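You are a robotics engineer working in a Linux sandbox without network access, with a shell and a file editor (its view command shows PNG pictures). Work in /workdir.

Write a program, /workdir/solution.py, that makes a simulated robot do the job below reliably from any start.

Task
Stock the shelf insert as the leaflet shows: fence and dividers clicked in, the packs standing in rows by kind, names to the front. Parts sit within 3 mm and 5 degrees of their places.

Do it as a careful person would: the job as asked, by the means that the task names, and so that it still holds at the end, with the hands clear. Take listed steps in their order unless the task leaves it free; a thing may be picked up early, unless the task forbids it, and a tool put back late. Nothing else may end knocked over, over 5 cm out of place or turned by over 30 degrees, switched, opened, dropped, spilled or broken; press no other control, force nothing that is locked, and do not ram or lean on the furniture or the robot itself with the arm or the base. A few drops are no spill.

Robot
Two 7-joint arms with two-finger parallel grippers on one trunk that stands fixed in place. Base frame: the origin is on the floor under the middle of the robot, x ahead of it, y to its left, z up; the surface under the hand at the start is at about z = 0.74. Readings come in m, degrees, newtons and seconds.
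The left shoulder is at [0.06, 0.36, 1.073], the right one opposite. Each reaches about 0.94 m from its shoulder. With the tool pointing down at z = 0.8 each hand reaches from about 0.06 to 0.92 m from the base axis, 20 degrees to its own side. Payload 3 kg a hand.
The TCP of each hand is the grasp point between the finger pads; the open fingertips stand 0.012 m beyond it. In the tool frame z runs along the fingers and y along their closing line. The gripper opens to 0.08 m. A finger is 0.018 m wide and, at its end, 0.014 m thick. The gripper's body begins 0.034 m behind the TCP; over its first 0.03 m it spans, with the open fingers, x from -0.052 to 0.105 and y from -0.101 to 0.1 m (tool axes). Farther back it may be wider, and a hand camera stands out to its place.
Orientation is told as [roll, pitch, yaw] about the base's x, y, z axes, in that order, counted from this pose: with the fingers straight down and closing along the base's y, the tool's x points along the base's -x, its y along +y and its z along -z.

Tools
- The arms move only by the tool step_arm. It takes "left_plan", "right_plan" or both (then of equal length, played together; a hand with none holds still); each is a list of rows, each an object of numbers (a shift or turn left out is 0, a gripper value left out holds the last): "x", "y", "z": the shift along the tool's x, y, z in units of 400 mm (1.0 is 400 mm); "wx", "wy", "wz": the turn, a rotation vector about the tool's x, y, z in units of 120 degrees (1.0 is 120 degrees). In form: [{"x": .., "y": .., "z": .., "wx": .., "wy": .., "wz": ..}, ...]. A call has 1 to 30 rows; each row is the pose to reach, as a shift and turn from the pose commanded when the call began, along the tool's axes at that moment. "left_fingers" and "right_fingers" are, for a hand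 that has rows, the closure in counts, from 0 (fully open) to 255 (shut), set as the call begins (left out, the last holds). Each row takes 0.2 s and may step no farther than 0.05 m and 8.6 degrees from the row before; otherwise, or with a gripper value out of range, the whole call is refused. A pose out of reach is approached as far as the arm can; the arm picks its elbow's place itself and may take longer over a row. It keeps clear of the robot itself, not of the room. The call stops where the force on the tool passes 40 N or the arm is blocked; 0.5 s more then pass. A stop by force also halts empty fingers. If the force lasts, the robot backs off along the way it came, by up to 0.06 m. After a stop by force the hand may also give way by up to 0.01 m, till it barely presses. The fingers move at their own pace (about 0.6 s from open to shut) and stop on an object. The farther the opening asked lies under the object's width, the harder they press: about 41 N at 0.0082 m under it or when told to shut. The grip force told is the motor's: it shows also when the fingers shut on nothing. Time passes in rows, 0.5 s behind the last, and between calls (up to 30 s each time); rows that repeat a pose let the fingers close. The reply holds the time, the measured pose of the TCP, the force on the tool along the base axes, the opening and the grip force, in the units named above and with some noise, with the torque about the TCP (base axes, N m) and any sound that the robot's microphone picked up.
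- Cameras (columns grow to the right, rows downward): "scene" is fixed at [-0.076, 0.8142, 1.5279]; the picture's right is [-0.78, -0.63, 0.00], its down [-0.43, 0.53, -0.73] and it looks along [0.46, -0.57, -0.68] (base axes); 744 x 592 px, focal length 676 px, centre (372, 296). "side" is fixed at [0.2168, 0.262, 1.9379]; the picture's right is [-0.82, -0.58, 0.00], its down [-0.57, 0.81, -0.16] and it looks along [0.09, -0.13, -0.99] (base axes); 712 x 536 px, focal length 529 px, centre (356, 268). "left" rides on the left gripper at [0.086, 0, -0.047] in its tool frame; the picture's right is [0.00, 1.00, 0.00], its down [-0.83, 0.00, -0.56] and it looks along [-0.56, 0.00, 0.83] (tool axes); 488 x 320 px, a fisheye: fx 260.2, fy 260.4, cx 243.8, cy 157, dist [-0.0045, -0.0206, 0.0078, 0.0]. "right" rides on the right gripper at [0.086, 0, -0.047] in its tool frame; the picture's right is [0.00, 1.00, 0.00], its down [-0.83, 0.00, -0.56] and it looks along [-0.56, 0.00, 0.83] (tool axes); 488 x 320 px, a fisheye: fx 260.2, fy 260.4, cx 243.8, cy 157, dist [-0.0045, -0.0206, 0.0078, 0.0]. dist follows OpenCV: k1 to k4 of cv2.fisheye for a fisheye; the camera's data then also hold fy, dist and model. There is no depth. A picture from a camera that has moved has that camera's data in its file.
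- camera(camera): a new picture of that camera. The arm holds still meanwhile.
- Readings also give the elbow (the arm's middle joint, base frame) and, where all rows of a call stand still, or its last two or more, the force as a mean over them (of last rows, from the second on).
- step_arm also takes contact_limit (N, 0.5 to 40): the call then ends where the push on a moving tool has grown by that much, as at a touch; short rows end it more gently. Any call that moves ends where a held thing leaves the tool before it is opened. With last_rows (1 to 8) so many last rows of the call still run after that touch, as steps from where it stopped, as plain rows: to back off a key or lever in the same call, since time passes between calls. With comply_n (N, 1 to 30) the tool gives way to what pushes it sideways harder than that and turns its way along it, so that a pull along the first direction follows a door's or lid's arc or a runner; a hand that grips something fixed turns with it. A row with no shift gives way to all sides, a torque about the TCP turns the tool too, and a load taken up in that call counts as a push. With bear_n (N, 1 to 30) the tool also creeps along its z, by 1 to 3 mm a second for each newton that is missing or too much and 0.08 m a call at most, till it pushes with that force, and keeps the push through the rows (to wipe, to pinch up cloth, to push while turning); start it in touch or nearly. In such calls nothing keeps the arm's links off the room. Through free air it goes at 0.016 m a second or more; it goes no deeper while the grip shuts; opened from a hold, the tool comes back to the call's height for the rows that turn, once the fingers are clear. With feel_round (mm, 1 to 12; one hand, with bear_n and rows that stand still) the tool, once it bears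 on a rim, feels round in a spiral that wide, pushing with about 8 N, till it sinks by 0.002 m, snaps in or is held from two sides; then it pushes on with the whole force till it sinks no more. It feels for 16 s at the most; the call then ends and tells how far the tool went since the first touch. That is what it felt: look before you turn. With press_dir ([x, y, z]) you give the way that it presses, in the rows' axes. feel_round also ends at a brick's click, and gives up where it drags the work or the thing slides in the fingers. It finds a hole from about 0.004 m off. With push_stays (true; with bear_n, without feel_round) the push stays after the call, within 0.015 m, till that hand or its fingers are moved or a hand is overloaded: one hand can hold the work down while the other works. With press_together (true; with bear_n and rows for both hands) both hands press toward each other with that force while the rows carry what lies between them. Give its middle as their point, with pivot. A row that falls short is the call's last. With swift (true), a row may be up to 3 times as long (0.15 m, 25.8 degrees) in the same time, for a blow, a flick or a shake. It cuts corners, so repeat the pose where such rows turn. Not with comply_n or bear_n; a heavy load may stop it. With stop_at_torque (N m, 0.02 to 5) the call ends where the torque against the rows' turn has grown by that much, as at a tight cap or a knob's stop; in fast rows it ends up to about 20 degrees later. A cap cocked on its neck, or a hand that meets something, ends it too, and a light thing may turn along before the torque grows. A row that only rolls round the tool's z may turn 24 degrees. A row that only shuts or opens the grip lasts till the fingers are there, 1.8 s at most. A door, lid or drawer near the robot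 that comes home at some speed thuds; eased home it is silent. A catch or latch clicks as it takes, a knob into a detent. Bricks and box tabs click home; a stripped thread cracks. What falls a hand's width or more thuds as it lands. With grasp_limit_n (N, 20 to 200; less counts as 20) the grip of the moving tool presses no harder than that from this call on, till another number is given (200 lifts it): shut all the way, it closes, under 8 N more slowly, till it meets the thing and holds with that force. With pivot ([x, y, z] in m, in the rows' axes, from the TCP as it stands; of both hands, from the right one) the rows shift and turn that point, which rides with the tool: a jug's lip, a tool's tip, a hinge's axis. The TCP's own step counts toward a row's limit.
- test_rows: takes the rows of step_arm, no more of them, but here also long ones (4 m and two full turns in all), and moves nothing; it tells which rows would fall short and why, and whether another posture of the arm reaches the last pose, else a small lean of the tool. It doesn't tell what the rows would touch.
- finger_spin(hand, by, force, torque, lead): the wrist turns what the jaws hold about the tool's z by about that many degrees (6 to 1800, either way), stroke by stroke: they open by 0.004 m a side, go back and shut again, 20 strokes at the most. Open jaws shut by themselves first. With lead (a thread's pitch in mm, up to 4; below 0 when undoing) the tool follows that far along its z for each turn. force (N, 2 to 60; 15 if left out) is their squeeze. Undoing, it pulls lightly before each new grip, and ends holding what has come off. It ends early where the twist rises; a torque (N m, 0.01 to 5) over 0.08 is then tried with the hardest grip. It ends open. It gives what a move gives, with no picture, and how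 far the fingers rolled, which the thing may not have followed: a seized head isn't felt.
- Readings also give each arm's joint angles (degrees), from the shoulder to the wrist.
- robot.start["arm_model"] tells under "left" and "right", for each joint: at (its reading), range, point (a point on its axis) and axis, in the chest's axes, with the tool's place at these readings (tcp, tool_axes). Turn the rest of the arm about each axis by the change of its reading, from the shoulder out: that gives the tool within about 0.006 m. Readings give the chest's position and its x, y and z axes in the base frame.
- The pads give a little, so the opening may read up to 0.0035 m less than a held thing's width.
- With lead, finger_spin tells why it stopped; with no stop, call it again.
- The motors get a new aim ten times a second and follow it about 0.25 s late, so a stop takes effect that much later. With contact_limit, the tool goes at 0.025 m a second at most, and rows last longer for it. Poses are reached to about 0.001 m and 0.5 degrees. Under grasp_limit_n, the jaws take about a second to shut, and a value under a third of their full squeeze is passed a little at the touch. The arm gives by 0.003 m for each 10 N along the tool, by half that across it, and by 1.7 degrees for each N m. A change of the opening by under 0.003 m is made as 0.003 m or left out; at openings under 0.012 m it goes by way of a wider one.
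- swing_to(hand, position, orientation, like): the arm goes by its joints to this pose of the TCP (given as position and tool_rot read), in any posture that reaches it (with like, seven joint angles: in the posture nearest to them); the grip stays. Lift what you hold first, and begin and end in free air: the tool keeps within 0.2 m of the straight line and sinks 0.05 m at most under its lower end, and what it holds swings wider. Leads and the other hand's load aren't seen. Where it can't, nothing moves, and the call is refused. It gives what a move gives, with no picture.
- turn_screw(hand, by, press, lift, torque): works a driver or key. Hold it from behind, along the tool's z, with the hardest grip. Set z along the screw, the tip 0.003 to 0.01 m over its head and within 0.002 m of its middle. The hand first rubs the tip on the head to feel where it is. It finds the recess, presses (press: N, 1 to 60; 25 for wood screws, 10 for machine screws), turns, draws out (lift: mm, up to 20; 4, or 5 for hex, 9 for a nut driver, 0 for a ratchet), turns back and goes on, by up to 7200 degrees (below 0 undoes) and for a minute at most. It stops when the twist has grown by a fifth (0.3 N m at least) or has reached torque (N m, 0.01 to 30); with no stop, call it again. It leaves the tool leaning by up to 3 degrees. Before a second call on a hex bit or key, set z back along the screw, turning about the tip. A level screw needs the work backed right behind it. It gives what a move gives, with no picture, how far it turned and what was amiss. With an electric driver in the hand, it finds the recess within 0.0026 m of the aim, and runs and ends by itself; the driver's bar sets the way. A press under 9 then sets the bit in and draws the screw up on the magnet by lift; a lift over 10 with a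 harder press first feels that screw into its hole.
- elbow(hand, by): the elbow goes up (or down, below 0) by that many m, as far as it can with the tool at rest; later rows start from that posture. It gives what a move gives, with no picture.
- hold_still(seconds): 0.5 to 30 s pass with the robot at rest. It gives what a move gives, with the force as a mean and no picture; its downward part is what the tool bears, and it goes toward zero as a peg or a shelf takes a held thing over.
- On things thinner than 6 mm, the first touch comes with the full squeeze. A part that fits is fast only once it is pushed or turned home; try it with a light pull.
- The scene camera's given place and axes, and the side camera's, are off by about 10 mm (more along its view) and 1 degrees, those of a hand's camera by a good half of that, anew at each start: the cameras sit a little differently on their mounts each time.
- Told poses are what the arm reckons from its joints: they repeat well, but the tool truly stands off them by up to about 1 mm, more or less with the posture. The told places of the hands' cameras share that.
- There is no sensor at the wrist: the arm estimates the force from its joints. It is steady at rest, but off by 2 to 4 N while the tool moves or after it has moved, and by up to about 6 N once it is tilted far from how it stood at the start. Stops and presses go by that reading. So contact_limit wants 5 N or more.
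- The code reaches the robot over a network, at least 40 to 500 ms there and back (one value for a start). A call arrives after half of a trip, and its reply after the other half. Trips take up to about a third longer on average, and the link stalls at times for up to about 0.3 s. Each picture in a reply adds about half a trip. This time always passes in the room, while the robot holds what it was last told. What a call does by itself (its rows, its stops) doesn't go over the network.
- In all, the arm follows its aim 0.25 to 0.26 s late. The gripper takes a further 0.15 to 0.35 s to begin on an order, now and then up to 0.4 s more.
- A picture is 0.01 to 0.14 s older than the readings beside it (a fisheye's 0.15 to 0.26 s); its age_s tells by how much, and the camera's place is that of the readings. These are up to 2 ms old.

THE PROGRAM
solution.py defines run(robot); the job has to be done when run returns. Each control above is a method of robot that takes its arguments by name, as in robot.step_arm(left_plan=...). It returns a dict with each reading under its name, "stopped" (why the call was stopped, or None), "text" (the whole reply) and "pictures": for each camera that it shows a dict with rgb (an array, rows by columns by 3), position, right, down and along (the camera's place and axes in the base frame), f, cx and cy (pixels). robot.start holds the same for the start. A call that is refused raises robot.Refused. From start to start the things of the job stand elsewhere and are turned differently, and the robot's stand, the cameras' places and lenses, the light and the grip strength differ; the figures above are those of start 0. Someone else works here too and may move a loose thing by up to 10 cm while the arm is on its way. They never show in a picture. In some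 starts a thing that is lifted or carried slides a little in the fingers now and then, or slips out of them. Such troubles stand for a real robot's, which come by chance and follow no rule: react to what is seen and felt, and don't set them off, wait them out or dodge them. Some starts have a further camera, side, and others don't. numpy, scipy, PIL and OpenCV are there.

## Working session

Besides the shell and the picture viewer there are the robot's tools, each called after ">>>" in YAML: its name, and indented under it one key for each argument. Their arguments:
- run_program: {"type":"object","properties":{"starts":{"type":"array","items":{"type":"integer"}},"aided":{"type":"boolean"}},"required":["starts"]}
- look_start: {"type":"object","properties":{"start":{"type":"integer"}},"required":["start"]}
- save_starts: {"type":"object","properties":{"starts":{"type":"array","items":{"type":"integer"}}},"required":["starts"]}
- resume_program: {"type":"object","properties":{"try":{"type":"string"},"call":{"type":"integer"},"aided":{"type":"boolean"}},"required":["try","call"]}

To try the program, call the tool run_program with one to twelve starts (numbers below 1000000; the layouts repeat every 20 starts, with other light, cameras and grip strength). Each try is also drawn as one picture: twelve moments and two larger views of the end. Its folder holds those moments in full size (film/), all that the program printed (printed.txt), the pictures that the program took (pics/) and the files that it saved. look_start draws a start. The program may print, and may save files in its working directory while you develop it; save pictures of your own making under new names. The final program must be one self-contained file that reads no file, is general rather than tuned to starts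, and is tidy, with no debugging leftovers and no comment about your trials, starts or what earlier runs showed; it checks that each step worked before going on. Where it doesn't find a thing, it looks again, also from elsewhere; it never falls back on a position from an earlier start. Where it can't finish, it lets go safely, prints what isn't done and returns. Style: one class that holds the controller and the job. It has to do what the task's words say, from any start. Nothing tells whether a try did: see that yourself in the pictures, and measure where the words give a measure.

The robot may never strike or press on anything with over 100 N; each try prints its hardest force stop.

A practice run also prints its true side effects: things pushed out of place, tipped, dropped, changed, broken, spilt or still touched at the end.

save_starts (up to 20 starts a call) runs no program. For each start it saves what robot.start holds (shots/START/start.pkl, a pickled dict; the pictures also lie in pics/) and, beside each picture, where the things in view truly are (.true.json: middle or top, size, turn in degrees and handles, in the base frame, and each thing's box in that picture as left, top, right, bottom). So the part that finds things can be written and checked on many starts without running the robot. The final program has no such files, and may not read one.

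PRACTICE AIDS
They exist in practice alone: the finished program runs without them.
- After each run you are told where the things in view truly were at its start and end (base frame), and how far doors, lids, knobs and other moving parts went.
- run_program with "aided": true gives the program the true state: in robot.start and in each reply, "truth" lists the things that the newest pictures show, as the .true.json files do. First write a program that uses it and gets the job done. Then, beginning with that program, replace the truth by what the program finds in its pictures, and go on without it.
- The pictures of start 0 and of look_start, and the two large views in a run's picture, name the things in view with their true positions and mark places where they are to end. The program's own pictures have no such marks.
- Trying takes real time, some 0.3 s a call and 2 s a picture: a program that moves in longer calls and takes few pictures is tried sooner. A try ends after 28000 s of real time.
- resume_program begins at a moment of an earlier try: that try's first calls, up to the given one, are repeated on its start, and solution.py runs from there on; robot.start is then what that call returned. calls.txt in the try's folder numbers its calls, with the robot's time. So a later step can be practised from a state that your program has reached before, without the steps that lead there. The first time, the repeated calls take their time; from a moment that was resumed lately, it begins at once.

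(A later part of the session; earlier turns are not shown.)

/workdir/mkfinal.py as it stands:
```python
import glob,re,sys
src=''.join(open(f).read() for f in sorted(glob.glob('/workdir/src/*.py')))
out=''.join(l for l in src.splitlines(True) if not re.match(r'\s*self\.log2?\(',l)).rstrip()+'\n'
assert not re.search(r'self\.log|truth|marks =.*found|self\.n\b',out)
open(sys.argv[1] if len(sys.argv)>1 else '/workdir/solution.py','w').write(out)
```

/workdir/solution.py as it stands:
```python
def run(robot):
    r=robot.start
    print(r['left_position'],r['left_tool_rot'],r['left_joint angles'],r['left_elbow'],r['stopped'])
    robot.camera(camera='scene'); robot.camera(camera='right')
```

```bash
cd /workdir; python mkfinal.py; awk 'length>120' solution.py; python -c "import solution"; wc solution.py; sed -n 1,420p solution.py
```

```text
  1836  12397 105043 solution.py
"""Stock the shelf insert: click in the fence and the dividers, then stand the packs in their lanes.

Every thing is described once, as coloured boxes with a print.  That description serves to find the
things in the hand cameras' pictures, to measure their poses and to keep the hands clear of them.
A pose is a 4 x 4 matrix.  A thing's x runs along its length, its front looks along -y, its z is up.
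"""
from itertools import islice, product
from types import SimpleNamespace

import cv2
import numpy as np
from scipy import ndimage
from scipy.spatial import ConvexHull, cKDTree
from scipy.spatial.transform import Rotation

TABLE_Z = 0.74
SIDES = {'left': 1, 'right': -1}
SHOULDER = np.array((0.06, 0.36, 1.073))
PARKED_JOINTS = (-20, -30, 0, 125, 0, 80, -20)
DOWN = np.diag((-1.0, 1.0, -1.0, 1.0))  # the tool with its fingers straight down
TIP = 0.012  # how far the fingertips stand beyond the TCP
CAMERA_AT, CAMERA_TILT = (0.086, 0, -0.047), 34.2
SAFE_Z = TABLE_Z + 0.105  # nothing that stands on the table or in the insert, but the leaflet, is as high

# Pictures for the first survey: the point looked at (y toward the hand's side), distance, tilt and yaw.
SURVEY = [((0.5, 0.55), 0.42, 25, 80), ((0.5, 0.33), 0.42, 25, 80), ((0.45, 0.45), 0.42, 15, 0),
          ((0.68, 0.3), 0.44, 28, 0), ((0.5, 0.5), 0.42, 15, -90), ((0.5, 0.25), 0.42, 15, -90),
          ((0.55, 0), 0.42, 15, -90), ((0.5, 0), 0.42, 20, 0)]
# Pictures of the insert that calibrate a hand's camera: distance, tilt and yaw.
ORBIT = [(0.3, 20, 45), (0.26, 45, 0), (0.3, 5, 0), (0.25, 34, -45), (0.26, 34, -90), (0.3, 10, -90), (0.28, 45, -135)]

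STEPS = ('fence', 'divider', 'day', 'night', 'liner')
BLADES, SOFT = ('fence', 'divider'), ('day', 'night')
COUNTS = {'fence': 1, 'liner': 4, 'night': 3, 'day': 5, 'divider': 2}

# Colours as lit from above.  'any' stands for what cannot be foretold.
COLOURS = {
    'table': (130, 99, 69), 'white': (210, 208, 202), 'teal': (86, 128, 132), 'slate': (64, 70, 80),
    'orange': (212, 132, 94), 'maroon': (102, 59, 64), 'lilac': (172, 157, 188), 'indigo': (80, 66, 116),
    'red': (138, 50, 42), 'any': (1, 255, 1),
}
WHITE, ANY = (list(COLOURS).index(name) for name in ('white', 'any'))
FADED = 0.6  # how far the colour around a print passes for the print's own, as in glare or from afar

TONE_WEIGHTS = (1, 1, 0.4)
EDGE_SHARES = {'day': 0.42, 'night': 0.33}  # soft packs keep less closely to their model's edges
MATCH = 0.7  # the least correlation by which a pack's face is known

FLOOR, GROOVE = 0.014, 0.008  # heights of the insert's floor and grooves
BLADE, FOOT = 0.004, 0.006  # thicknesses of the blade and the foot of fence and dividers
HOVER = 0.05  # how far back from a grip the hand takes its last look
RELEASE = 0.006  # how much wider than a thing the fingers open to let it go
LEANS = (0, *range(-2, -13, -1), *range(3, 13, 3))  # degrees by which a pack may lean forward as it is set down
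# In m and degrees: a pack is at its place; it is as close to it as the task asks; it needs no correction.
NEARLY, ALLOWED, EXACTLY = (0.012, 12), (0.003, 5), (0.0015, 2.8)
PRESS = {True: 0.0048, False: 0.0028}  # how far the fingers press on a soft or a rigid thing to slide it
LOST_MOTION = 0.0003  # how far they then go beyond its place
SLIDING_GAP = 0.03  # how far apart the fingers are then
NEIGHBOURHOOD = 0.15  # how far around a thing others may be in the hand's way
LYING = 97  # degrees by which a fence or divider has rolled when it lies on its side
HANDOVER_AT = (0.52, 0, 1.05)
ROUNDS, SETBACKS = 150, 14  # how many steps the job may take, and how many in a row may come to nothing
# Shifts, along and across, that are tried in turn when a fence or divider does not go into its groove.
SEARCH = [(0, 0), (-0.0016, 0), (0.0016, 0), (-0.0032, 0), (0.0032, 0), (0, 0.0016), (0, -0.0016)]

# The lanes: offset along the insert's x and distance from pack to pack.
LANES = {'day': (-0.114, 0.0411), 'night': (0, 0.0672), 'liner': (0.114, 0.0512)}

# How freely a thing may move along x, y, z and about them.
FREE, LEVEL = np.ones(6), np.array((1, 1, 0, 0, 0, 1))

# The room that a finger, from its pad, and the rest of the hand take up: boxes in the tool's axes, in mm.
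FINGER = [(-9, 9, 0, 14.5, 8, 12), (-9, 9, 0, 16.5, 3, 8), (-9, 9, 0, 18.5, -2, 3), (-9, 9, 0, 20, -6, -2),
          (-11, 11, 2, 26, -34, -6)]
BODY = [(-52, 105, -101, 101, -110, -34), (-65, 65, -65, 65, -300, -110)]
# The room that wrist and forearm may take up below a tool that leans far; here x points downward.
WRIST = [(65, 185, -70, 70, -400, -235), (65, 135, -125, 125, -400, -150)]

# Boxes of each kind of thing: colour, (x from, to, y from, to, z from, to) and bevel, in mm.
SHAPES = {
    'insert': [('white', (-173, 173, -124.5, 124.5, 0, 8), 0), ('white', (-173, 173, -124.5, -101.5, 0, 14), 0),
               ('white', (-173, 173, 120.5, 124.5, 0, 42), 0), ('white', (-173, -169, -101.5, 124.5, 0, 30), 0),
               ('white', (169, 173, -101.5, 124.5, 0, 30), 0), ('white', (-169, -66.5, -82.5, 121, 0, 14), 0),
               ('white', (-48, 48, -82.5, 121, 0, 14), 0), ('white', (66.5, 169, -82.5, 121, 0, 14), 0)],
    'leaflet': [('white', (-210, 210, -77, 77, -133, 133), 0)],  # a wedge: its front leans back
    'fence': [('red', (-168, 168, -2, 2, -18, 18), 0), ('red', (-168, 168, -8, 8, -18, -12), 0)],
    'divider': [('slate', (-100.5, 100.5, -2, 2, -26, 26), 0), ('slate', (-100.5, 100.5, -8, 8, -26, -20), 0)],
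    'day': [('white', (-45.5, 45.5, -17, 17, -39.5, 39.5), (4, 3, 2))],
    'night': [('orange', (-44, 44, -27.5, 27.5, -39.5, 39.5), (4, 3, 2))],
    'liner': [('lilac', (-47, 47, -22.5, 22.5, -34, 34), 0)],
    'finger': [('any', (-11, 11, -1, 16, -8, 13), 0), ('any', (-12, 12, 4, 28, -40, -6), 0)],
    'hand': [('any', box, 0) for box in BODY],
}

# A face's outward normal and the two directions, right and up, in which its print is given.
FACES = {'top': ((0, 0, 1), (1, 0, 0), (0, 1, 0)), 'bottom': ((0, 0, -1), (1, 0, 0), (0, -1, 0)),
         'front': ((0, -1, 0), (1, 0, 0), (0, 0, 1)), 'back': ((0, 1, 0), (-1, 0, 0), (0, 0, 1)),
         'left': ((-1, 0, 0), (0, -1, 0), (0, 0, 1)), 'right': ((1, 0, 0), (0, 1, 0), (0, 0, 1))}
# Outlines of the letters, each of height 1: x0, y0, x1, y1, ...; a second outline is a hole.
LETTERS = {
    'D': [(0, 0, .32, 0, .45, .06, .5, .2, .5, .8, .45, .94, .32, 1, 0, 1), (.2, .18, .3, .18, .3, .82, .2, .82)],
    'A': [(0, 0, .2, 0, .22, .24, .33, .24, .35, 0, .55, 0, .45, 1, .1, 1)],
    'Y': [(.16, 0, .36, 0, .36, .38, .52, 1, .33, 1, .26, .7, .19, 1, 0, 1, .16, .38)],
    'N': [(0, 0, .5, 0, .5, 1, 0, 1)],
    'I': [(0, 0, .19, 0, .19, 1, 0, 1)],
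    'G': [(.1, 0, .5, 0, .5, .88, .38, 1, .12, 1, 0, .85, 0, .12)],
    'H': [(0, 0, .19, 0, .19, .43, .31, .43, .31, 0, .5, 0, .5, 1, .31, 1, .31, .6, .19, .6, .19, 1, 0, 1)],
    'T': [(.13, 0, .32, 0, .32, .82, .45, .82, .45, 1, 0, 1, 0, .82, .13, .82)],
}

# Prints, in mm: face, colour and an outline, a rectangle (left, bottom, right, top) or a word with its rectangle.
PRINTS = {
    'insert': [('top', 'teal', (-158.8, -122.5, -69.2, -104.5)), ('top', 'orange', (-44.8, -122.5, 44.8, -104.5)),
               ('top', 'indigo', (69.2, -122.5, 158.8, -104.5))],
    'day': [('top', 'teal', (-60, -20, -35.5, -20, -17.2, 20, -60, 20)),
            ('top', 'teal', (-10.3, -10, 22.8, 10.8), 'DAY'),
            ('front', 'teal', (-60, -45, -34, -45, -16, 45, -60, 45)),
            ('front', 'teal', (-11.3, 7.5, 27.6, 32), 'DAY')],
    'night': [('top', 'white', (-18.5, -1.8, 18.5, 14), 'NIGHT'), ('front', 'white', (-25, -2.4, 25.5, 19.5), 'NIGHT'),
              ('top', 'maroon', (-50, -35, 50, -35, 50, -8, 39, -11, 30, -12, 20, -10.5, 8, -7, 0, -6.2, -8, -7,
                                 -20, -10.5, -30, -12, -39, -11, -50, -8)),
              ('front', 'maroon', (-50, -45, 50, -45, 50, -12, 39, -14.5, 30, -16, 20, -14.3, 8, -10, 0, -8.7, -8, -10,
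                                   -20, -14.3, -30, -16, -39, -14.5, -50, -12)),
              ('left', 'maroon', (-35, -45, 35, -12)), ('right', 'maroon', (-35, -45, 35, -12))],
    'liner': [('top', 'indigo', (-50, -9, 50, 9)), ('front', 'indigo', (-50, -40, 50, -6.8)),
              ('left', 'indigo', (-30, -40, 30, -6.8)), ('right', 'indigo', (-30, -40, 30, -6.8))],
}


class Stocker:
    """The controller of the two arms and the job."""

    def __init__(self, robot):
        self.robot, self.reading, self.heard = robot, robot.start, ''
        self.random = np.random.default_rng(0)
        self.palette = np.float32(list(COLOURS.values()))
        self.models = {kind: self.build_model(boxes, PRINTS.get(kind, ()), kind == 'leaflet')
                       for kind, boxes in SHAPES.items()}
        self.finger_skin = np.vstack([self.skin(box, 4) for box in FINGER])
        self.body_skin = np.vstack([self.skin(box, spacing) for box, spacing in zip(BODY, (9, 16))])
        self.wrist_skin = np.vstack([self.skin(box, 20) for box in WRIST])
        self.mount, self.footing, self.balance = dict.fromkeys(SIDES, np.eye(4)), dict.fromkeys(SIDES, np.eye(4)), {}
        self.table, self.things, self.last_seen = None, [], np.array((0.5, 0, TABLE_Z))
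        self.held, self.parked, self.setbacks, self.snags = None, set(), 0, {hand: [] for hand in SIDES}
        self.searched, self.anchored, self.inspected = True, True, False

    # ------------------------------------------------------------------ geometry

    @staticmethod
    def pose(at=(0, 0, 0), turn=(0, 0, 0)):
        """The pose at a point, turned by so many degrees about x, then y, then z."""
        out = np.eye(4)
        out[:3, :3] = Rotation.from_euler('xyz', turn, degrees=True).as_matrix()
        out[:3, 3] = at
        return out

    @staticmethod
    def nudged(pose, step):
        """The pose shifted by step[:3] and turned about its origin by the rotation vector step[3:]."""
        out = pose.copy()
        out[:3, :3] = cv2.Rodrigues(np.array(step[3:], float))[0] @ pose[:3, :3]
        out[:3, 3] += step[:3]
        return out

    def raised(self, pose, by):
        return self.nudged(pose, (0, 0, by, 0, 0, 0))

    @staticmethod
    def between(start, end):
        """The step that nudges one pose into another."""
        return np.r_[end[:3, 3] - start[:3, 3], Rotation.from_matrix(end[:3, :3] @ start[:3, :3].T).as_rotvec()]

    @staticmethod
    def apply(pose, points):
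        return points @ pose[:3, :3].T + pose[:3, 3]

    @staticmethod
    def unit(vectors):
        return vectors / (np.linalg.norm(vectors, axis=-1, keepdims=True) + 1e-12)

    @staticmethod
    def outlines(numbers, word=None):
        """The outlines of one entry of PRINTS, each with whether it is a hole."""
        points = np.reshape(numbers, (-1, 2)) / 1000
        if len(points) > 2:
            return [(points, False)]
        low, high = points
        if word is None:
            return [(np.array([low, (high[0], low[1]), high, (low[0], high[1])]), False)]
        out, width = [], 0
        for letter in word:
            shapes = [np.reshape(shape, (-1, 2)) + (width, 0) for shape in LETTERS[letter]]
            out += [(shape, index > 0) for index, shape in enumerate(shapes)]
            width = shapes[0][:, 0].max() + (0.01 if letter == 'A' else 0.07)
        return [(low + shape / (width - 0.07, 1) * (high - low), hole) for shape, hole in out]

    def build_model(self, boxes, prints, wedge):
        """Planes, print maps, edge points and coloured surface points of a thing."""
        names = list(COLOURS)
        model = SimpleNamespace(parts=[], prints={}, base=names.index(boxes[0][0]))
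        segments, corners = [], []
        for colour, box, bevel in boxes:
            points = np.array(list(product(*np.reshape(box, (3, 2))))) / 1000
            inward = -np.sign(points - points.mean(0)) * bevel / 1000
            points = np.unique(np.vstack([points + inward * (1 - axis) for axis in np.eye(3)]), axis=0)
            points = points[(points[:, 1] > 0) | (points[:, 2] < 0)] if wedge else points
            hull = ConvexHull(points)
            model.parts.append((np.unique(hull.equations.round(7) + 0.0, axis=0), names.index(colour)))
            corners.append(points)
            for one, others in enumerate(hull.neighbors):
                segments += [points[np.intersect1d(hull.simplices[one], hull.simplices[other])] for other in others
                             if other > one and not np.allclose(hull.equations[one], hull.equations[other])]
        model.corners = np.vstack(corners)
        model.low, model.high = model.corners.min(0), model.corners.max(0)
        model.radius = np.linalg.norm(model.corners, axis=1).max()
        hull = ConvexHull(model.corners)
        sides, side = np.unique(hull.equations[:, :3].round(5) + 0.0, axis=0, return_inverse=True)
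        spans = np.diff(model.corners[hull.simplices], axis=1)
        areas = np.bincount(side.ravel(), np.linalg.norm(np.cross(spans[:, 0], spans[:, 1]), axis=1))
        model.soles = self.unit(sides[areas > 0.22 * areas.max()])  # outward normals of the sides that it can rest on
        spacing = max(0.003, model.radius / 30)

        def along(pairs):
            spans = [(a, b, int(np.linalg.norm(b - a) / spacing + 0.6)) for a, b in pairs]
            return np.array([np.r_[a + (b - a) * (index + 0.5) / count, self.unit(b - a)]
                             for a, b, count in spans for index in range(count)])

        edges = [along(segments)]
        for face, colour, *outline in prints:
            normal, right, up = np.array(FACES[face], float)
            sheet = model.prints.setdefault(face, np.full((720, 720), 255, np.uint8))
            for shape, hole in self.outlines(*outline):
                ink = 255 if hole else names.index(colour)
                cv2.fillPoly(sheet, [np.int32((shape * 2000 + 360) * 16)], ink, shift=4)
                ring = shape @ (right, up) + normal
                rim = along(zip(ring, np.roll(ring, 1, 0)))
                depth, facing, _ = self.hit(model, rim[:, :3], np.tile(-normal, (len(rim), 1)))
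                rim[:, :3] -= normal * np.minimum(depth, 2)[:, None]
                edges.append(rim[facing @ normal > 0.9])
        model.edges = np.vstack(edges)

        surface = []
        cell = max(0.004, np.sqrt(np.prod(np.sort(model.high - model.low)[1:]) / 400))
        for normal, right, up in np.array(list(FACES.values()), float):
            ticks = []
            for axis in right, up:
                first, last = sorted((model.low @ axis, model.high @ axis))
                count = int((last - first) / cell) | 1
                ticks.append(first + (last - first) * (np.arange(count) + 0.5) / count)
            origins = np.array(list(product(*ticks))) @ (right, up) + normal
            depth, facing, colour = self.hit(model, origins, np.tile(-normal, (len(origins), 1)))
            met = np.isfinite(depth)
            surface.append(np.c_[origins[met] - normal * depth[met, None], facing[met], colour[met]])
        surface = self.random.permutation(np.vstack(surface))
        model.points, model.normals, model.tints = surface[:, :3], surface[:, 3:6], surface[:, 6].astype(int)
        return model

    @staticmethod
    def hit(model, origin, rays):
        """Where rays, given in a model's own axes, meet it: distance, surface normal and colour."""
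        depth, normal, colour = np.full(len(rays), np.inf), np.zeros((len(rays), 3)), np.zeros(len(rays), int)
        for planes, tint in model.parts:
            slope = rays @ planes[:, :3].T + 1e-12
            reach = -(origin @ planes[:, :3].T + planes[:, 3]) / slope
            entries = np.where(slope < 0, reach, -np.inf)
            enter = entries.max(1)
            nearer = (enter < np.where(slope > 0, reach, np.inf).min(1)) & (enter > 0) & (enter < depth)
            depth[nearer], normal[nearer], colour[nearer] = enter[nearer], planes[entries[nearer].argmax(1), :3], tint
        for face, sheet in model.prints.items():
            outward, right, up = FACES[face]
            on = np.flatnonzero(normal @ outward > 0.7)
            spots = np.broadcast_to(origin, rays.shape)[on] + rays[on] * depth[on, None]
            ink = sheet[np.int32(spots @ up * 2000 + 360.5), np.int32(spots @ right * 2000 + 360.5)]
            colour[on[ink < 255]] = ink[ink < 255]
        return depth, normal, colour

    def trace(self, eye, rays, things):
        """What rays from a point meet first: distance, index of the thing (-1: the table), upward facing and colour."""
        depth = (eye[2] - TABLE_Z) / np.maximum(-rays[:, 2], 1e-3)
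        which, upward, colour = np.full(len(rays), -1), np.ones(len(rays)), np.zeros(len(rays), int)
        for index, thing in enumerate(things):
            offset, axes = thing.pose[:3, 3] - eye, thing.pose[:3, :3]
            gap = offset @ offset - thing.model.radius ** 2
            near = np.flatnonzero(rays @ offset > (np.sqrt(gap) if gap > 0 else -np.inf))
            if len(near):
                distance, normal, tint = self.hit(thing.model, -offset @ axes, rays[near] @ axes)
                first = distance < depth[near]
                near = near[first]
                depth[near], which[near], colour[near] = distance[first], index, tint[first]
                upward[near] = normal[first] @ axes[2]
        return depth, which, upward, colour

    def clearance(self, points, things):
        """How far each point stays from the table and from the things."""
        gap = points[:, 2] - TABLE_Z
        for thing in things:
            local = (points - thing.pose[:3, 3]) @ thing.pose[:3, :3]
            near = np.flatnonzero(((local > thing.model.low - 0.04) & (local < thing.model.high + 0.04)).all(1))
            for planes, _ in thing.model.parts:
                gap[near] = np.minimum(gap[near], (local[near] @ planes[:, :3].T + planes[:, 3]).max(1))
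        return gap

    # ------------------------------------------------------------------ cameras

    def camera(self, view):
        """The pose from which a view was taken, with the measured errors of the arm and of the camera's mount."""
        return self.footing[view.hand] @ view.told @ self.mount[view.hand]

    @staticmethod
    def project(lens, points):
        """Pixels of points given in the axes of a fisheye camera."""
        radius = np.hypot(points[..., 0], points[..., 1]) + 1e-9
        angle = np.minimum(np.arctan2(radius, points[..., 2]), 1.4)
        k, square = lens['dist'], angle * angle
        scale = angle * (1 + square * (k[0] + square * (k[1] + square * (k[2] + square * k[3])))) / radius
        return np.stack([points[..., 0] * scale * lens['f'] + lens['cx'],
                         points[..., 1] * scale * lens['fy'] + lens['cy']], -1)

    def pixels(self, view, points):
        return self.project(view.lens, self.apply(np.linalg.inv(self.camera(view)), points))

    def rays(self, view, pixels):
        """Directions, in the base frame, in which pixels look."""
        lens, k = view.lens, view.lens['dist']
        flat = (pixels - (lens['cx'], lens['cy'])) / (lens['f'], lens['fy'])
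        angle = radius = np.linalg.norm(flat, axis=1)
        for _ in range(4):
            angle = radius / np.polyval([*k[::-1], 1], angle * angle)
        return np.c_[self.unit(flat) * np.sin(angle)[:, None], np.cos(angle)] @ self.camera(view)[:3, :3].T

    @staticmethod
    def tones(logarithms):
        """Two colour ratios, which shade does not change, and the brightness."""
        return logarithms @ np.array([[1, 0, 1 / 3], [-1, -1, 1 / 3], [0, 1, 1 / 3]], np.float32)

    def develop(self, hand, picture, hands):
        """Make a view of a picture: balance it by the table's colour and rate each pixel for each colour."""
        told = np.eye(4)
        told[:3] = np.transpose([picture[key] for key in ('right', 'down', 'along', 'position')])
        view = SimpleNamespace(hand=hand, told=told, lens=picture, hands=hands)
        rgb = cv2.GaussianBlur(picture['rgb'].astype(np.float32), (0, 0), 0.6)
        small = cv2.GaussianBlur(rgb, (0, 0), 0.7)[::2, ::2]
        palette = self.tones(np.log(self.palette + 6))
        if hand not in self.balance:
            warmth = np.log((small[..., 0] + 6) / (small[..., 2] + 6))
            self.balance[hand] = self.palette[0] / np.median(small[warmth > np.percentile(warmth, 75)], 0)
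        for _ in range(4):
            seen = self.tones(np.log(small * self.balance[hand] + 6))
            table = (np.abs(seen - palette[0]) < (0.08, 0.12, 0.8)).all(2)
            if table.mean() > 0.03:
                self.balance[hand] = self.palette[0] / np.median(small[table], 0)
        view.rgb, view.tones = rgb * self.balance[hand], seen
        apart = seen[:, :, None] - palette
        apart[..., 2] = np.maximum(np.abs(apart[..., 2] + 0.3) - 0.6, 0) * 0.5
        cost = (apart ** 2).sum(3) / (2 * 0.06 ** 2)
        odds = np.exp(cost.min(2, keepdims=True) - cost)
        odds /= odds.sum(2, keepdims=True)
        view.odds = cv2.GaussianBlur(odds, (0, 0), 0.7)
        view.pixels = np.indices(small.shape[:2])[::-1].reshape(2, -1).T * 2.0
        view.depth = np.full(small.shape[:2], np.inf)
        return view

    def hand_parts(self, tool, opening):
        """A hand's body and fingers as things that hide others or stand in the way."""
        fingers = [tool @ self.pose(turn=(0, 0, turn)) @ self.pose((0, opening / 2, 0)) for turn in (0, 180)]
        return [self.new_thing('hand', tool), *(self.new_thing('finger', pose) for pose in fingers)]

    @staticmethod
    def inside(view, pixels, margin=4):
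        """Which pixels lie in the picture, whose corners are dark."""
        middle = np.array(view.rgb.shape[1::-1]) / 2
        off = np.abs(pixels - middle)
        return ((off[..., 0] < middle[0] - margin) & (off[..., 1] < middle[1] - margin)
                & (off[..., 0] + off[..., 1] < 0.92 * middle.sum() - margin))

    def explain(self, views, but=None):
        """Note for each pixel how far away the known things, but one, lie and how well they account for its colour."""
        for view in views:
            things = [thing for thing in self.things + view.hands if thing is not but]
            eye, rays = self.camera(view)[:3, 3], self.rays(view, view.pixels)
            depth, which, _, colour = self.trace(eye, rays, things)
            odds, row = view.odds.reshape(len(rays), -1), np.arange(len(rays))
            base = np.array([thing.model.base for thing in things] + [0])[which]
            known = odds[row, colour] + FADED * odds[row, base] * (colour != base)
            spots = eye[:2] + rays[:, :2] * depth[:, None]
            beyond = (which < 0) & ((spots < self.table[0]) | (spots > self.table[1])).any(1)
            mottled = np.array([thing.kind in ('leaflet', 'finger', 'hand') for thing in things] + [False])
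            vague = beyond | mottled[which]
            pale = vague & (odds[:, WHITE] > 0.7) & (len(self.things) > 1)  # floor, hands and leaflet
            known[vague], colour[vague] = 0.7, ANY
            known[pale], colour[pale] = odds[pale, WHITE], WHITE
            view.depth, view.known, view.colour = (part.reshape(view.odds.shape[:2]) for part in (depth, known, colour))

    def lookup(self, view, points):
        """For points in a camera's axes: their cells in the view's maps and whether nothing known hides them."""
        pixels = self.project(view.lens, points)
        shown = self.inside(view, pixels)
        cells = np.int32(pixels * shown[..., None] / 2 + 0.5)
        cells = cells[..., 1], cells[..., 0]
        distance = np.sqrt(np.einsum('...i,...i', points, points))
        return cells, shown & (distance < view.depth[cells] + 0.006), distance

    def rate(self, model, poses, views, count=None):
        """Rate poses of a model in the explained views.

        For each: how much more it explains (gain), how well its colours agree, how much of it shows, and how much
        shows against another colour (contrast).
        """
        points, normals, tints = model.points[:count], model.normals[:count], model.tints[:count]
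        rarity = (np.bincount(model.tints)[tints] / len(model.tints)) ** -0.5
        sums = np.zeros((4, len(poses)))
        for view in views:
            local = np.float32(np.linalg.inv(self.camera(view)) @ poses)
            axes = local[:, :3, :3].transpose(0, 2, 1)
            spots = np.float32(points) @ axes + local[:, None, :3, 3]
            cells, shown, distance = self.lookup(view, spots)
            facing = np.maximum(-np.einsum('...i,...i', np.float32(normals) @ axes, spots), 0) / distance
            weight = shown * facing * rarity * (0.3 / distance) / rarity.sum()
            odds = view.odds[(*cells, tints)] + FADED * view.odds[(*cells, model.base)] * (tints != model.base)
            parts = odds - view.known[cells], odds, 1, view.colour[cells] != tints
```

```bash
cd /workdir; sed -n 420,830p solution.py
```

```text
            parts = odds - view.known[cells], odds, 1, view.colour[cells] != tints
            sums += [(weight * part).sum(1) for part in parts]
        return SimpleNamespace(gain=sums[0], agreement=sums[1] / (sums[2] + 1e-9), shown=sums[2], contrast=sums[3])

    def rating(self, thing, views):
        """The rating of a thing at its pose."""
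        ratings = self.rate(thing.model, thing.pose[None], views)
        return SimpleNamespace(**{key: row[0] for key, row in vars(ratings).items()})

    def evolve(self, model, poses, views, spread, rounds=7):
        """The pose that explains the views best, bred from first guesses in steps of about the given spread."""
        for step in range(rounds + 1):
            gain = self.rate(model, poses, views, 150 + 60 * step).gain
            lowest = (poses[:, 2, :3] @ model.corners.T).min(1) + poses[:, 2, 3]
            best = poses[np.argsort((lowest < TABLE_Z - 0.004) - gain)[:max(2, 24 >> step // 2)]]
            steps = self.random.normal(size=(240, 6)) * spread * 0.7 ** step * self.random.uniform(0.3, 1, (240, 1))
            steps[:len(best)] = 0
            poses = best[np.arange(240) % len(best)]
            poses[:, :3, :3] = Rotation.from_rotvec(steps[:, 3:]).as_matrix() @ poses[:, :3, :3]
            poses[:, :3, 3] += steps[:, :3]
        return best[0]

    def match_edges(self, thing, view, reach):
        """Look across the thing's visible edges, by up to reach pixels, for the colour steps that belong there."""
        points = self.apply(thing.pose, thing.model.edges[:, :3])
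        at = self.pixels(view, points)
        run = self.pixels(view, points + thing.model.edges[:, 3:] @ thing.pose[:3, :3].T * 0.001) - at
        eye = self.camera(view)[:3, 3]
        distance = np.linalg.norm(points - eye, axis=1)
        slant = np.linalg.norm(run, axis=1) * distance / (0.001 * view.lens['f'])
        use = np.flatnonzero(self.inside(view, at, reach + 3) & (slant > 0.3))
        run = self.unit(run[use])
        across = run[:, ::-1] * (1, -1)
        scene = [other for other in self.things + view.hands if other is not thing] + [thing]
        rays = self.rays(view, np.vstack([at[use] - 0.2 * across, at[use] + 0.2 * across]))
        depth, which, upward, colour = (part.reshape(2, -1) for part in self.trace(eye, rays, scene))
        light = 0.65 + 0.35 * np.maximum(upward, 0)
        shaded = np.array([other.kind == 'insert' and other is not thing for other in scene] + [False])[which]
        shaded &= (colour[0] == colour[1]) & (light[::-1] > 0.85)  # a white face shows against the insert's shade
        real = (((colour[0] != colour[1]) | shaded.any(0)) & (colour != ANY).all(0) & (which == len(scene) - 1).any(0)
                & (np.abs(depth.min(0) - distance[use]) < 0.0025))
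        use, run, across = use[real], run[real], across[real]
        if not len(use):
            return np.zeros((0, 3)), np.zeros((0, 2)), np.zeros((0, 2)), 0
        lit = (self.palette[colour] * (light * (1 - 0.35 * shaded))[..., None])[:, real]
        expected = self.tones(np.log(lit[1] + 6) - np.log(lit[0] + 6)) * TONE_WEIGHTS

        offsets = np.arange(-reach - 3, reach + 3.1, 0.5)
        line = at[use, None] + across[:, None] * offsets[:, None]
        profile = np.mean([cv2.remap(view.rgb, np.float32(line + side * run[:, None]), None, cv2.INTER_CUBIC,
                                     borderMode=cv2.BORDER_REPLICATE) for side in (-0.8, 0, 0.8)], 0)
        slope = (ndimage.gaussian_filter1d(profile, 1, axis=1, order=1)
                 / (ndimage.gaussian_filter1d(profile, 6, axis=1, mode='nearest') + 8))
        slope = self.tones(slope) * TONE_WEIGHTS
        fitting = np.einsum('nsc,nc->ns', slope, self.unit(expected))
        response = fitting - 0.4 * np.sqrt(np.maximum((slope ** 2).sum(2) - fitting ** 2, 0))
        peaks = (fitting >= np.roll(fitting, 1, 1)) & (fitting > np.roll(fitting, -1, 1)) & (np.abs(offsets) <= reach)
        best = (response * peaks / (1 + (offsets / reach) ** 2)).argmax(1).clip(1, len(offsets) - 2)
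        row = np.arange(len(use))
        before, top, after = (fitting[row, best + shift] for shift in (-1, 0, 1))
        offset = offsets[best] + 0.25 * (before - after) / (before - 2 * top + after - 1e-9)
        found = peaks[row, best] & (response[row, best] > 0.01 + 0.02 * np.linalg.norm(expected, axis=1))
        return thing.model.edges[use[found], :3], (at[use] + across * offset[:, None])[found], across[found], len(use)

    def edge_misses(self, pose, views, matches):
        """By how many pixels the edges of a thing at a pose miss their matches in the views."""
        return np.concatenate([((self.pixels(view, self.apply(pose, points)) - at) * across).sum(1)
                               for view, (points, at, across, _) in zip(views, matches)])

    @staticmethod
    def solve(misses, slack, tolerance):
        """Robust least squares: the parameters, each expected within its slack, that bring the misses to zero."""
        value = np.zeros(len(slack))
        base = misses(value)
        slopes = np.transpose([(misses(row * 1e-5) - base) / 1e-5 for row in np.eye(len(slack))]) * slack
        for width in tolerance * np.array([4, 2, 1, 1, 1, 1]):
            weighted = slopes.T / (1 + ((base + slopes @ value) / width) ** 2) / 25
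            value = -np.linalg.solve(weighted @ slopes + np.eye(len(slack)), weighted @ base)
        return value * slack, base + slopes @ value

    def fit(self, thing, views, freedom):
        """Move the thing onto its edges in the views.  Gives the share of them that fit."""
        for reach in 4, 2.5, 2:
            matches = [self.match_edges(thing, view, reach) for view in views]
            if sum(len(match[0]) for match in matches) < 15:
                return 0
            step, left = self.solve(lambda step: self.edge_misses(self.nudged(thing.pose, step), views, matches),
                                    freedom * np.repeat((0.02, 0.3), 3), max(0.5, reach / 4))
            thing.pose = self.nudged(thing.pose, step)
        return (np.abs(left) < 1.5).sum() / sum(match[3] for match in matches)

    def calibrate(self, hand, views, thing):
        """Find how a hand's camera truly sits from how it sees a thing that stands still."""
        for reach in 9, 6, 4, 3, 2, 2:
            matches = [self.match_edges(thing, view, reach) for view in views]
            mount, pose = self.mount[hand], thing.pose

            def misses(step):
                self.mount[hand] = mount @ self.nudged(np.eye(4), step[:6])
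                thing.pose = self.nudged(pose, step[6:])
                return self.edge_misses(thing.pose, views, matches)

            step, left = self.solve(misses, 0.02 * np.r_[FREE, LEVEL], max(0.5, reach / 4))
            misses(step)
        return (np.abs(left) < 1.5).sum() / (sum(match[3] for match in matches) + 1)

    def resting(self, kind):
        """The pose of a thing that stands as it should on the table's plane."""
        return self.pose((0, 0, TABLE_Z - self.models[kind].low[2]))

    def best_views(self, views, point, count):
        """The views that show the surroundings of a point largest."""
        around = point + np.array(list(product((-0.03, 0.03), (-0.03, 0.03), (0.02,))))
        sizes = []
        for view in views:
            _, shown, distance = self.lookup(view, self.apply(np.linalg.inv(self.camera(view)), around))
            sizes.append((shown / distance).sum())
        return [views[index] for index in np.argsort(sizes)[::-1][:count] if sizes[index] > 0]

    def shows_face(self, thing):
        """Whether a soft pack is best measured by the face that looks up: if upright, or white in the white insert."""
        upright, flat = thing.pose[2, 2] > 0.999, abs(thing.pose[2, 1]) > 0.999
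        return upright or flat and thing.kind == 'day' and self.in_insert(thing.pose)

    def match_face(self, thing, views, slack=0.012, turns=np.arange(-9, 9.1, 0.75)):
        """Shift and turn a level pack to where the face that looks up matches the explained views best.

        Gives how well it does.  A top is known by its print, a larger face also by the shade around it.
        """
        if not views:
            return 0
        model, pitch = thing.model, 0.0005
        face = max(FACES, key=lambda face: thing.pose[2, :3] @ FACES[face][0])
        frame = np.eye(4)
        frame[:3, :3] = np.roll(FACES[face], -1, 0).T
        half = np.abs(model.high @ frame[:3, :3])
        reach = half[:2] + (-0.003 if face == 'top' else 0.005)
        along, across = (np.arange(-count, count + 1) for count in np.int32(reach / pitch))
        ink = model.prints.get(face, np.full((720, 720), 255))[360 + across[:, None], 360 + along]
        around = np.maximum(np.abs(across[:, None]) * pitch - half[1], np.abs(along) * pitch - half[0]) > -0.001
        light = np.float32(1 - 0.4 * around)[..., None]
        colours = self.palette[np.where((ink < 255) & ~around, ink, model.base)] * light
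        pattern = cv2.GaussianBlur(self.tones(np.log(colours + 6)) * np.float32(TONE_WEIGHTS), (0, 0), 1.5)

        more = round(slack / pitch)
        wider = (np.arange(ticks[0] - more, ticks[-1] + more + 1) * pitch for ticks in (along, across))
        grid = np.stack(np.meshgrid(*wider, half[2]), -1)[:, :, 0]
        points, flat, total = self.apply(thing.pose @ frame, grid), 0, 0
        for view in views:
            local = self.apply(np.linalg.inv(self.camera(view)), points)
            _, shown, distance = self.lookup(view, local)
            weight = (shown * np.maximum(self.camera(view)[2, 3] - points[..., 2], 0) ** 2 / distance ** 4)[..., None]
            colours = cv2.remap(view.rgb, np.float32(self.project(view.lens, local)), None, cv2.INTER_LINEAR)
            flat, total = flat + weight * self.tones(np.log(colours + 6)), total + weight
        mean = flat.sum((0, 1)) / (total.sum() + 1e-9)
        flat = np.float32((flat + mean * 1e-6) / (total + 1e-6) * TONE_WEIGHTS)

        size = flat.shape[1::-1]
        warps = [cv2.getRotationMatrix2D((np.array(size) - 1) / 2, float(turn), 1) for turn in turns]
        scores = np.array([cv2.matchTemplate(cv2.warpAffine(flat, warp, size, borderMode=cv2.BORDER_REPLICATE), pattern,
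                                             cv2.TM_CCOEFF_NORMED) for warp in warps])
        near_best = np.maximum(scores - scores.max() + 0.01, 0)
        patches = ndimage.label(near_best, np.ones((3, 3, 3)))[0]
        turn, row, column = ndimage.center_of_mass(near_best, patches, patches.flat[scores.argmax()])
        thing.pose = (thing.pose @ frame @ self.pose(turn=(0, 0, np.interp(turn, range(len(turns)), turns)))
                      @ self.pose(((column - more) * pitch, (row - more) * pitch, 0)) @ np.linalg.inv(frame))
        return scores.max()

    def levelled(self, thing, pose):
        """A pose turned so that the side of the thing that looks down most is level."""
        soles = thing.model.soles @ pose[:3, :3].T
        turn = Rotation.align_vectors([(0, 0, -1)], [soles[soles[:, 2].argmin()]])[0]
        return self.nudged(pose, (0, 0, 0, *turn.as_rotvec()))

    def settled(self, thing, pose, slack=0.012):
        """The pose near a given one in which a thing would rest flat on the table or in the insert, or None."""
        if thing.kind not in STEPS:
            return pose
        if (thing.model.soles @ pose[2, :3]).min() > -0.97:
            return None
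        pose = self.levelled(thing, pose)
        floors = [0] if not self.in_insert(pose) else [FLOOR] if thing.kind in LANES else [GROOVE, FLOOR]
        gap = min((self.apply(pose, thing.model.corners)[:, 2].min() - TABLE_Z - floor for floor in floors), key=abs)
        return self.raised(pose, -gap) if abs(gap) < slack else None

    def trial(self, thing, views, pose, freedom, spread, doubt):
        """Fit a thing from one guess, which is off by about spread, and judge how well the views bear that out."""
        if spread:
            pose = self.evolve(thing.model, pose[None], views, freedom * np.repeat((spread, spread * 10), 3))
        thing.pose = pose
        share = self.fit(thing, views, freedom)
        found, (read, due) = self.rating(thing, views), self.read_print(thing.model, thing.pose, views)
        found.pose, found.mark = thing.pose, share - doubt
        coloured = found.shown > 0.03 and found.gain > 0.15 * found.contrast and found.agreement > 0.5
        glossy = thing.kind in BLADES and share > 0.7 and found.agreement > 0.2  # its edges tell more than its colour
        found.seen = coloured or glossy
        found.sure = (coloured and found.gain > 0.08 * found.shown and found.agreement > 0.55
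                      and read > 0.2 * due - 1e-6 and share > EDGE_SHARES.get(thing.kind, 0.62))
        return found

    def measure(self, thing, views):
        """Bring a thing from about the right pose to where the explained views show it, at rest if that suits them.

        Gives the best trial, which tells whether the thing is seen there, and whether that is sure.
        """
        start, rest, trials = thing.pose, self.settled(thing, thing.pose), []

        def best():
            shown = max(trial.shown for trial in trials) + 1e-9
            return max(trials, key=lambda trial: trial.mark + trial.gain / shown)

        def attempt(pose, freedom, spread, doubt):
            if pose is not None:
                trials.append(self.trial(thing, views, pose, freedom, spread, doubt))

        attempt(rest, LEVEL, 0, 0)
        attempt(rest, LEVEL, 0.005, 0.03)
        if not any(trial.sure for trial in trials):
            attempt(rest, LEVEL, 0.016, 0.06)
        if thing.kind in BLADES and (start[2, 2] < 0.999 or not any(trial.sure for trial in trials)):
            heading = np.degrees(np.arctan2(start[1, 0], start[0, 0]))
            for roll in 0, LYING, -LYING:
                attempt(self.settled(thing, self.pose(start[:3, 3], (roll, 0, heading)), 0.03), LEVEL, 0.007, 0.03)
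        if trials and thing.kind in BLADES:
            for pose in [best().pose @ self.pose((shift, 0, 0)) for shift in (-0.016, -0.008, 0.008, 0.016)]:
                attempt(pose, LEVEL, 0, 0.02)
        if thing.kind in STEPS and not any(trial.sure and trial.gain > 0.4 * trial.contrast for trial in trials):
            attempt(start, FREE, 0, 0.3)
            attempt(start, FREE, 0.006, 0.33)
            attempt(self.settled(thing, thing.pose), LEVEL, 0.002, 0.06)
        found = best()
        if thing.kind in SOFT:
            for pose in [found.pose] if found.sure or rest is None else [found.pose, rest]:
                thing.pose = pose
                if self.shows_face(thing) and self.match_face(thing, views) > MATCH:
                    found.pose, found.seen = thing.pose, True
                    break
        thing.pose = found.pose
        return found

    def read_print(self, model, pose, views):
        """How much of a model's print the views show at a pose, and how much they would if it were there."""
        ink = self.tones(np.log(self.palette[model.tints] + 6)) * TONE_WEIGHTS
        inner = (np.abs(model.points) > model.high - 0.005).sum(1) == 1
        read = due = 0
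        for view in views:
            local = np.linalg.inv(self.camera(view)) @ pose
            spots = self.apply(local, model.points)
            cells, shown, distance = self.lookup(view, spots)
            facing = -((model.normals @ local[:3, :3].T) * spots).sum(1) / distance
            for normal, _, _ in FACES.values():
                on = shown & inner & (facing > 0.3) & (model.normals @ normal > 0.95)
                if on.sum() > 20:
                    pattern = ink[on] - ink[on].mean(0)
                    weight = (facing[on] * 0.3 / distance[on]).mean() / 100
                    read += weight * (pattern * view.tones[cells][on] * TONE_WEIGHTS).sum()
                    due += weight * (pattern ** 2).sum()
        return read, due

    def orient(self, thing, views, level):
        """Of the poses in which a pack has the same outline, take the one whose print suits the views best.

        Gives the margin by which it does.
        """
        if thing.kind not in LANES:
            return np.inf
        turns = ((0, 0, 0), (0, 0, 180), (180, 0, 0), (0, 180, 0))[:2 if level else 4]
        poses = [thing.pose @ self.pose(turn=turn) for turn in turns]
        marks = [np.dot(self.read_print(thing.model, pose, views), (1, -0.35)) for pose in poses]
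        marks[0] += thing.margin
        thing.pose = poses[np.argmax(marks)]
        return np.ptp(np.sort(marks)[-2:])

    def new_thing(self, kind, pose):
        """A thing on the map; its margin tells how sure it is which way it faces."""
        return SimpleNamespace(kind=kind, model=self.models[kind], pose=pose, margin=0, clicked=False,
                               tries=0, slides=0)

    def guesses(self, kind, views, level):
        """Rough poses for a thing of a kind where the views show its colour unexplained, the likeliest first."""
        model, rest, freedom = self.models[kind], self.resting(kind), LEVEL if level else FREE
        heights = [rest[2, 3]] if level else TABLE_Z + np.arange(0.01, 0.14, 0.014)
        grid = np.stack(np.meshgrid(*(np.arange(*ends, 0.01) for ends in self.table.T), heights, indexing='ij'), -1)
        width = np.sqrt(np.prod((model.high - model.low)[:2]))
        tints = np.flatnonzero(np.bincount(model.tints) > 0.07 * len(model.tints))
        untried, known = np.ones(grid.shape[:3]), None
        while True:
            if known != len(self.things):
                known = len(self.things)
                self.explain(views)
                votes, count = np.zeros((2, *untried.shape))
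                for view in views:
                    cells, shown, _ = self.lookup(view, self.apply(np.linalg.inv(self.camera(view)), grid))
                    votes += shown * cv2.blur(np.maximum(view.odds[..., tints].sum(2) - view.known, 0), (3, 3))[cells]
                    count += shown
                evidence = ndimage.gaussian_filter(votes / (count + 1), (width * 30, width * 30, 0.7))
            cell = np.unravel_index((evidence * untried).argmax(), untried.shape)
            if evidence[cell] * untried[cell] < 0.04:
                return
            untried[np.linalg.norm(grid - grid[cell], axis=-1) < 0.7 * width] = 0
            near = self.best_views(views, grid[cell], 6)
            poses = np.tile(rest, (1000 if level else 4000, 1, 1))
            turns = Rotation.from_euler('z', self.random.uniform(0, 360, (len(poses), 1)), degrees=True)
            if not level:
                sides = Rotation.create_group('O')[self.random.integers(24, size=len(poses))]
                leans = self.random.normal(size=(len(poses), 3)) * self.random.choice((0, 0.4), (len(poses), 1))
                turns = turns * Rotation.from_rotvec(leans) * sides
            poses[:, :3, :3] = turns.as_matrix() @ rest[:3, :3]
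            spread = model.radius / 6
            poses[:, :3, 3] = grid[cell] + self.random.normal(size=(len(poses), 3)) * spread * (1, 1, not level)
            pose = self.evolve(model, poses, near, freedom * np.repeat((spread, 0.15), 3), 4)
            thing = self.new_thing(kind, pose)
            self.orient(thing, views, level)
            thing.trial = self.measure(thing, near)
            self.orient(thing, views, level)
            yield thing

    def turned_about(self, thing, views):
        """A better guess at a pack: of all ways to turn it within about its outline, the one that suits the views."""
        self.explain(views, thing)
        near, spread, others = self.best_views(views, thing.pose[:3, 3], 8), np.repeat((0.01, 0.2), 3), []
        for turn in Rotation.create_group('O').as_rotvec():
            start = thing.pose @ self.nudged(np.eye(4), (0, 0, 0, *turn))
            others.append(self.new_thing(thing.kind, self.evolve(thing.model, start[None], near, spread)))
        others.sort(key=lambda other: -self.rating(other, near).gain)
        for other in others[:8]:
            other.trial = self.measure(other, near)
            self.orient(other, views, False)
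        return max(others[:8], key=lambda other: (other.trial.sure,
                                                  other.trial.mark + other.trial.gain / (other.trial.shown + 1e-9)))

    def find_insert(self, hand, views):
        """Find the insert: the white thing whose edges agree best in all views, once the camera is calibrated on it."""
        found = []
        for guess, turn in product(list(islice(self.guesses('insert', views, True), 3)), (0, 180)):
            insert = self.new_thing('insert', guess.pose @ self.pose(turn=(0, 0, turn)))
            found.append((self.calibrate(hand, views, insert), insert))
            self.mount[hand] = np.eye(4)
        if not found:
            raise RuntimeError('the insert was not found')
        return max(found, key=lambda pair: pair[0])[1]

    def find_leaflet(self, views):
        """Put the leaflet's stand on the map, to keep clear of it."""
        def worth(trial):
            return trial.gain / (trial.shown + 0.05) + trial.mark

        guesses = islice(self.guesses('leaflet', views, True), 4)
        if leaflet := max(guesses, key=lambda guess: worth(guess.trial), default=None):
            starts = [leaflet.pose @ self.pose((shift, 0, 0)) for shift in np.arange(-0.06, 0.061, 0.01)]
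            near = self.best_views(views, leaflet.pose[:3, 3], 6)
            leaflet.pose = max((self.trial(leaflet, near, start, LEVEL, 0, 0) for start in starts), key=worth).pose
            self.things.append(leaflet)

    def rests(self, thing, slack=0.012):
        """Whether a thing could be where it seems to: it neither hangs in the air nor sticks in another."""
        points = np.vstack((self.samples(thing), np.zeros(3)))
        return abs(self.room([thing.pose], points, self.but(thing))) < slack

    def missing(self, kind):
        return COUNTS[kind] - sum(thing.kind == kind for thing in self.things)

    def search(self, views, last=False):
        """Look in the views for the things whose places are not known: first standing, then lying anyhow.

        If there are no more views to be had, take the best guesses even if they are not sure.
        """
        doubtful = []
        for level, kind in product((True, False), COUNTS):
            if self.missing(kind):
                for thing in islice(self.guesses(kind, views, level), self.missing(kind) + 4):
                    if self.rests(thing):
                        (self.things if thing.trial.sure else doubtful).append(thing)
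                    if not self.missing(kind):
                        break
        for kind in filter(self.missing, LANES):
            likely = [thing for thing in doubtful if thing.kind == kind and thing.trial.seen]
            for thing in sorted(likely, key=lambda thing: -thing.trial.gain)[:2]:
                if self.missing(kind) and self.rests(thing := self.turned_about(thing, views)):
                    (self.things if thing.trial.sure else doubtful).append(thing)
        for thing in sorted(doubtful, key=lambda thing: -thing.trial.gain) if last else ():
            if self.missing(thing.kind) and thing.trial.seen:
                self.things.append(thing)
                self.remeasure(thing, self.best_views(views, thing.pose[:3, 3], 6))

    def find_table(self, views):
        """The rectangle that the table's top covers."""
        spots = []
        for view in views:
            eye, rays = self.camera(view)[:3, 3], self.rays(view, view.pixels[view.odds[..., 0].ravel() > 0.9])
            rays = rays[rays[:, 2] < -0.5]
            spots.append(eye[:2] + rays[:, :2] * (TABLE_Z - eye[2]) / rays[:, 2:])
        self.table = np.percentile(np.vstack(spots), (0.1, 99.9), axis=0)

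    # ------------------------------------------------------------------ arms

    def tool(self, hand):
        return self.footing[hand] @ self.pose(self.reading[hand + '_position'], self.reading[hand + '_tool_rot']) @ DOWN

    def lifted(self, hand, height):
        """The tool's pose, brought straight to a height."""
        return self.raised(self.tool(hand), height - self.tool(hand)[2, 3])

    def opening(self, hand):
        return self.reading[hand + '_width']

    @staticmethod
    def shoulder(hand):
        return SHOULDER * (1, SIDES[hand], 1)

    def bearings(self, hand, poses, roll=0):
```

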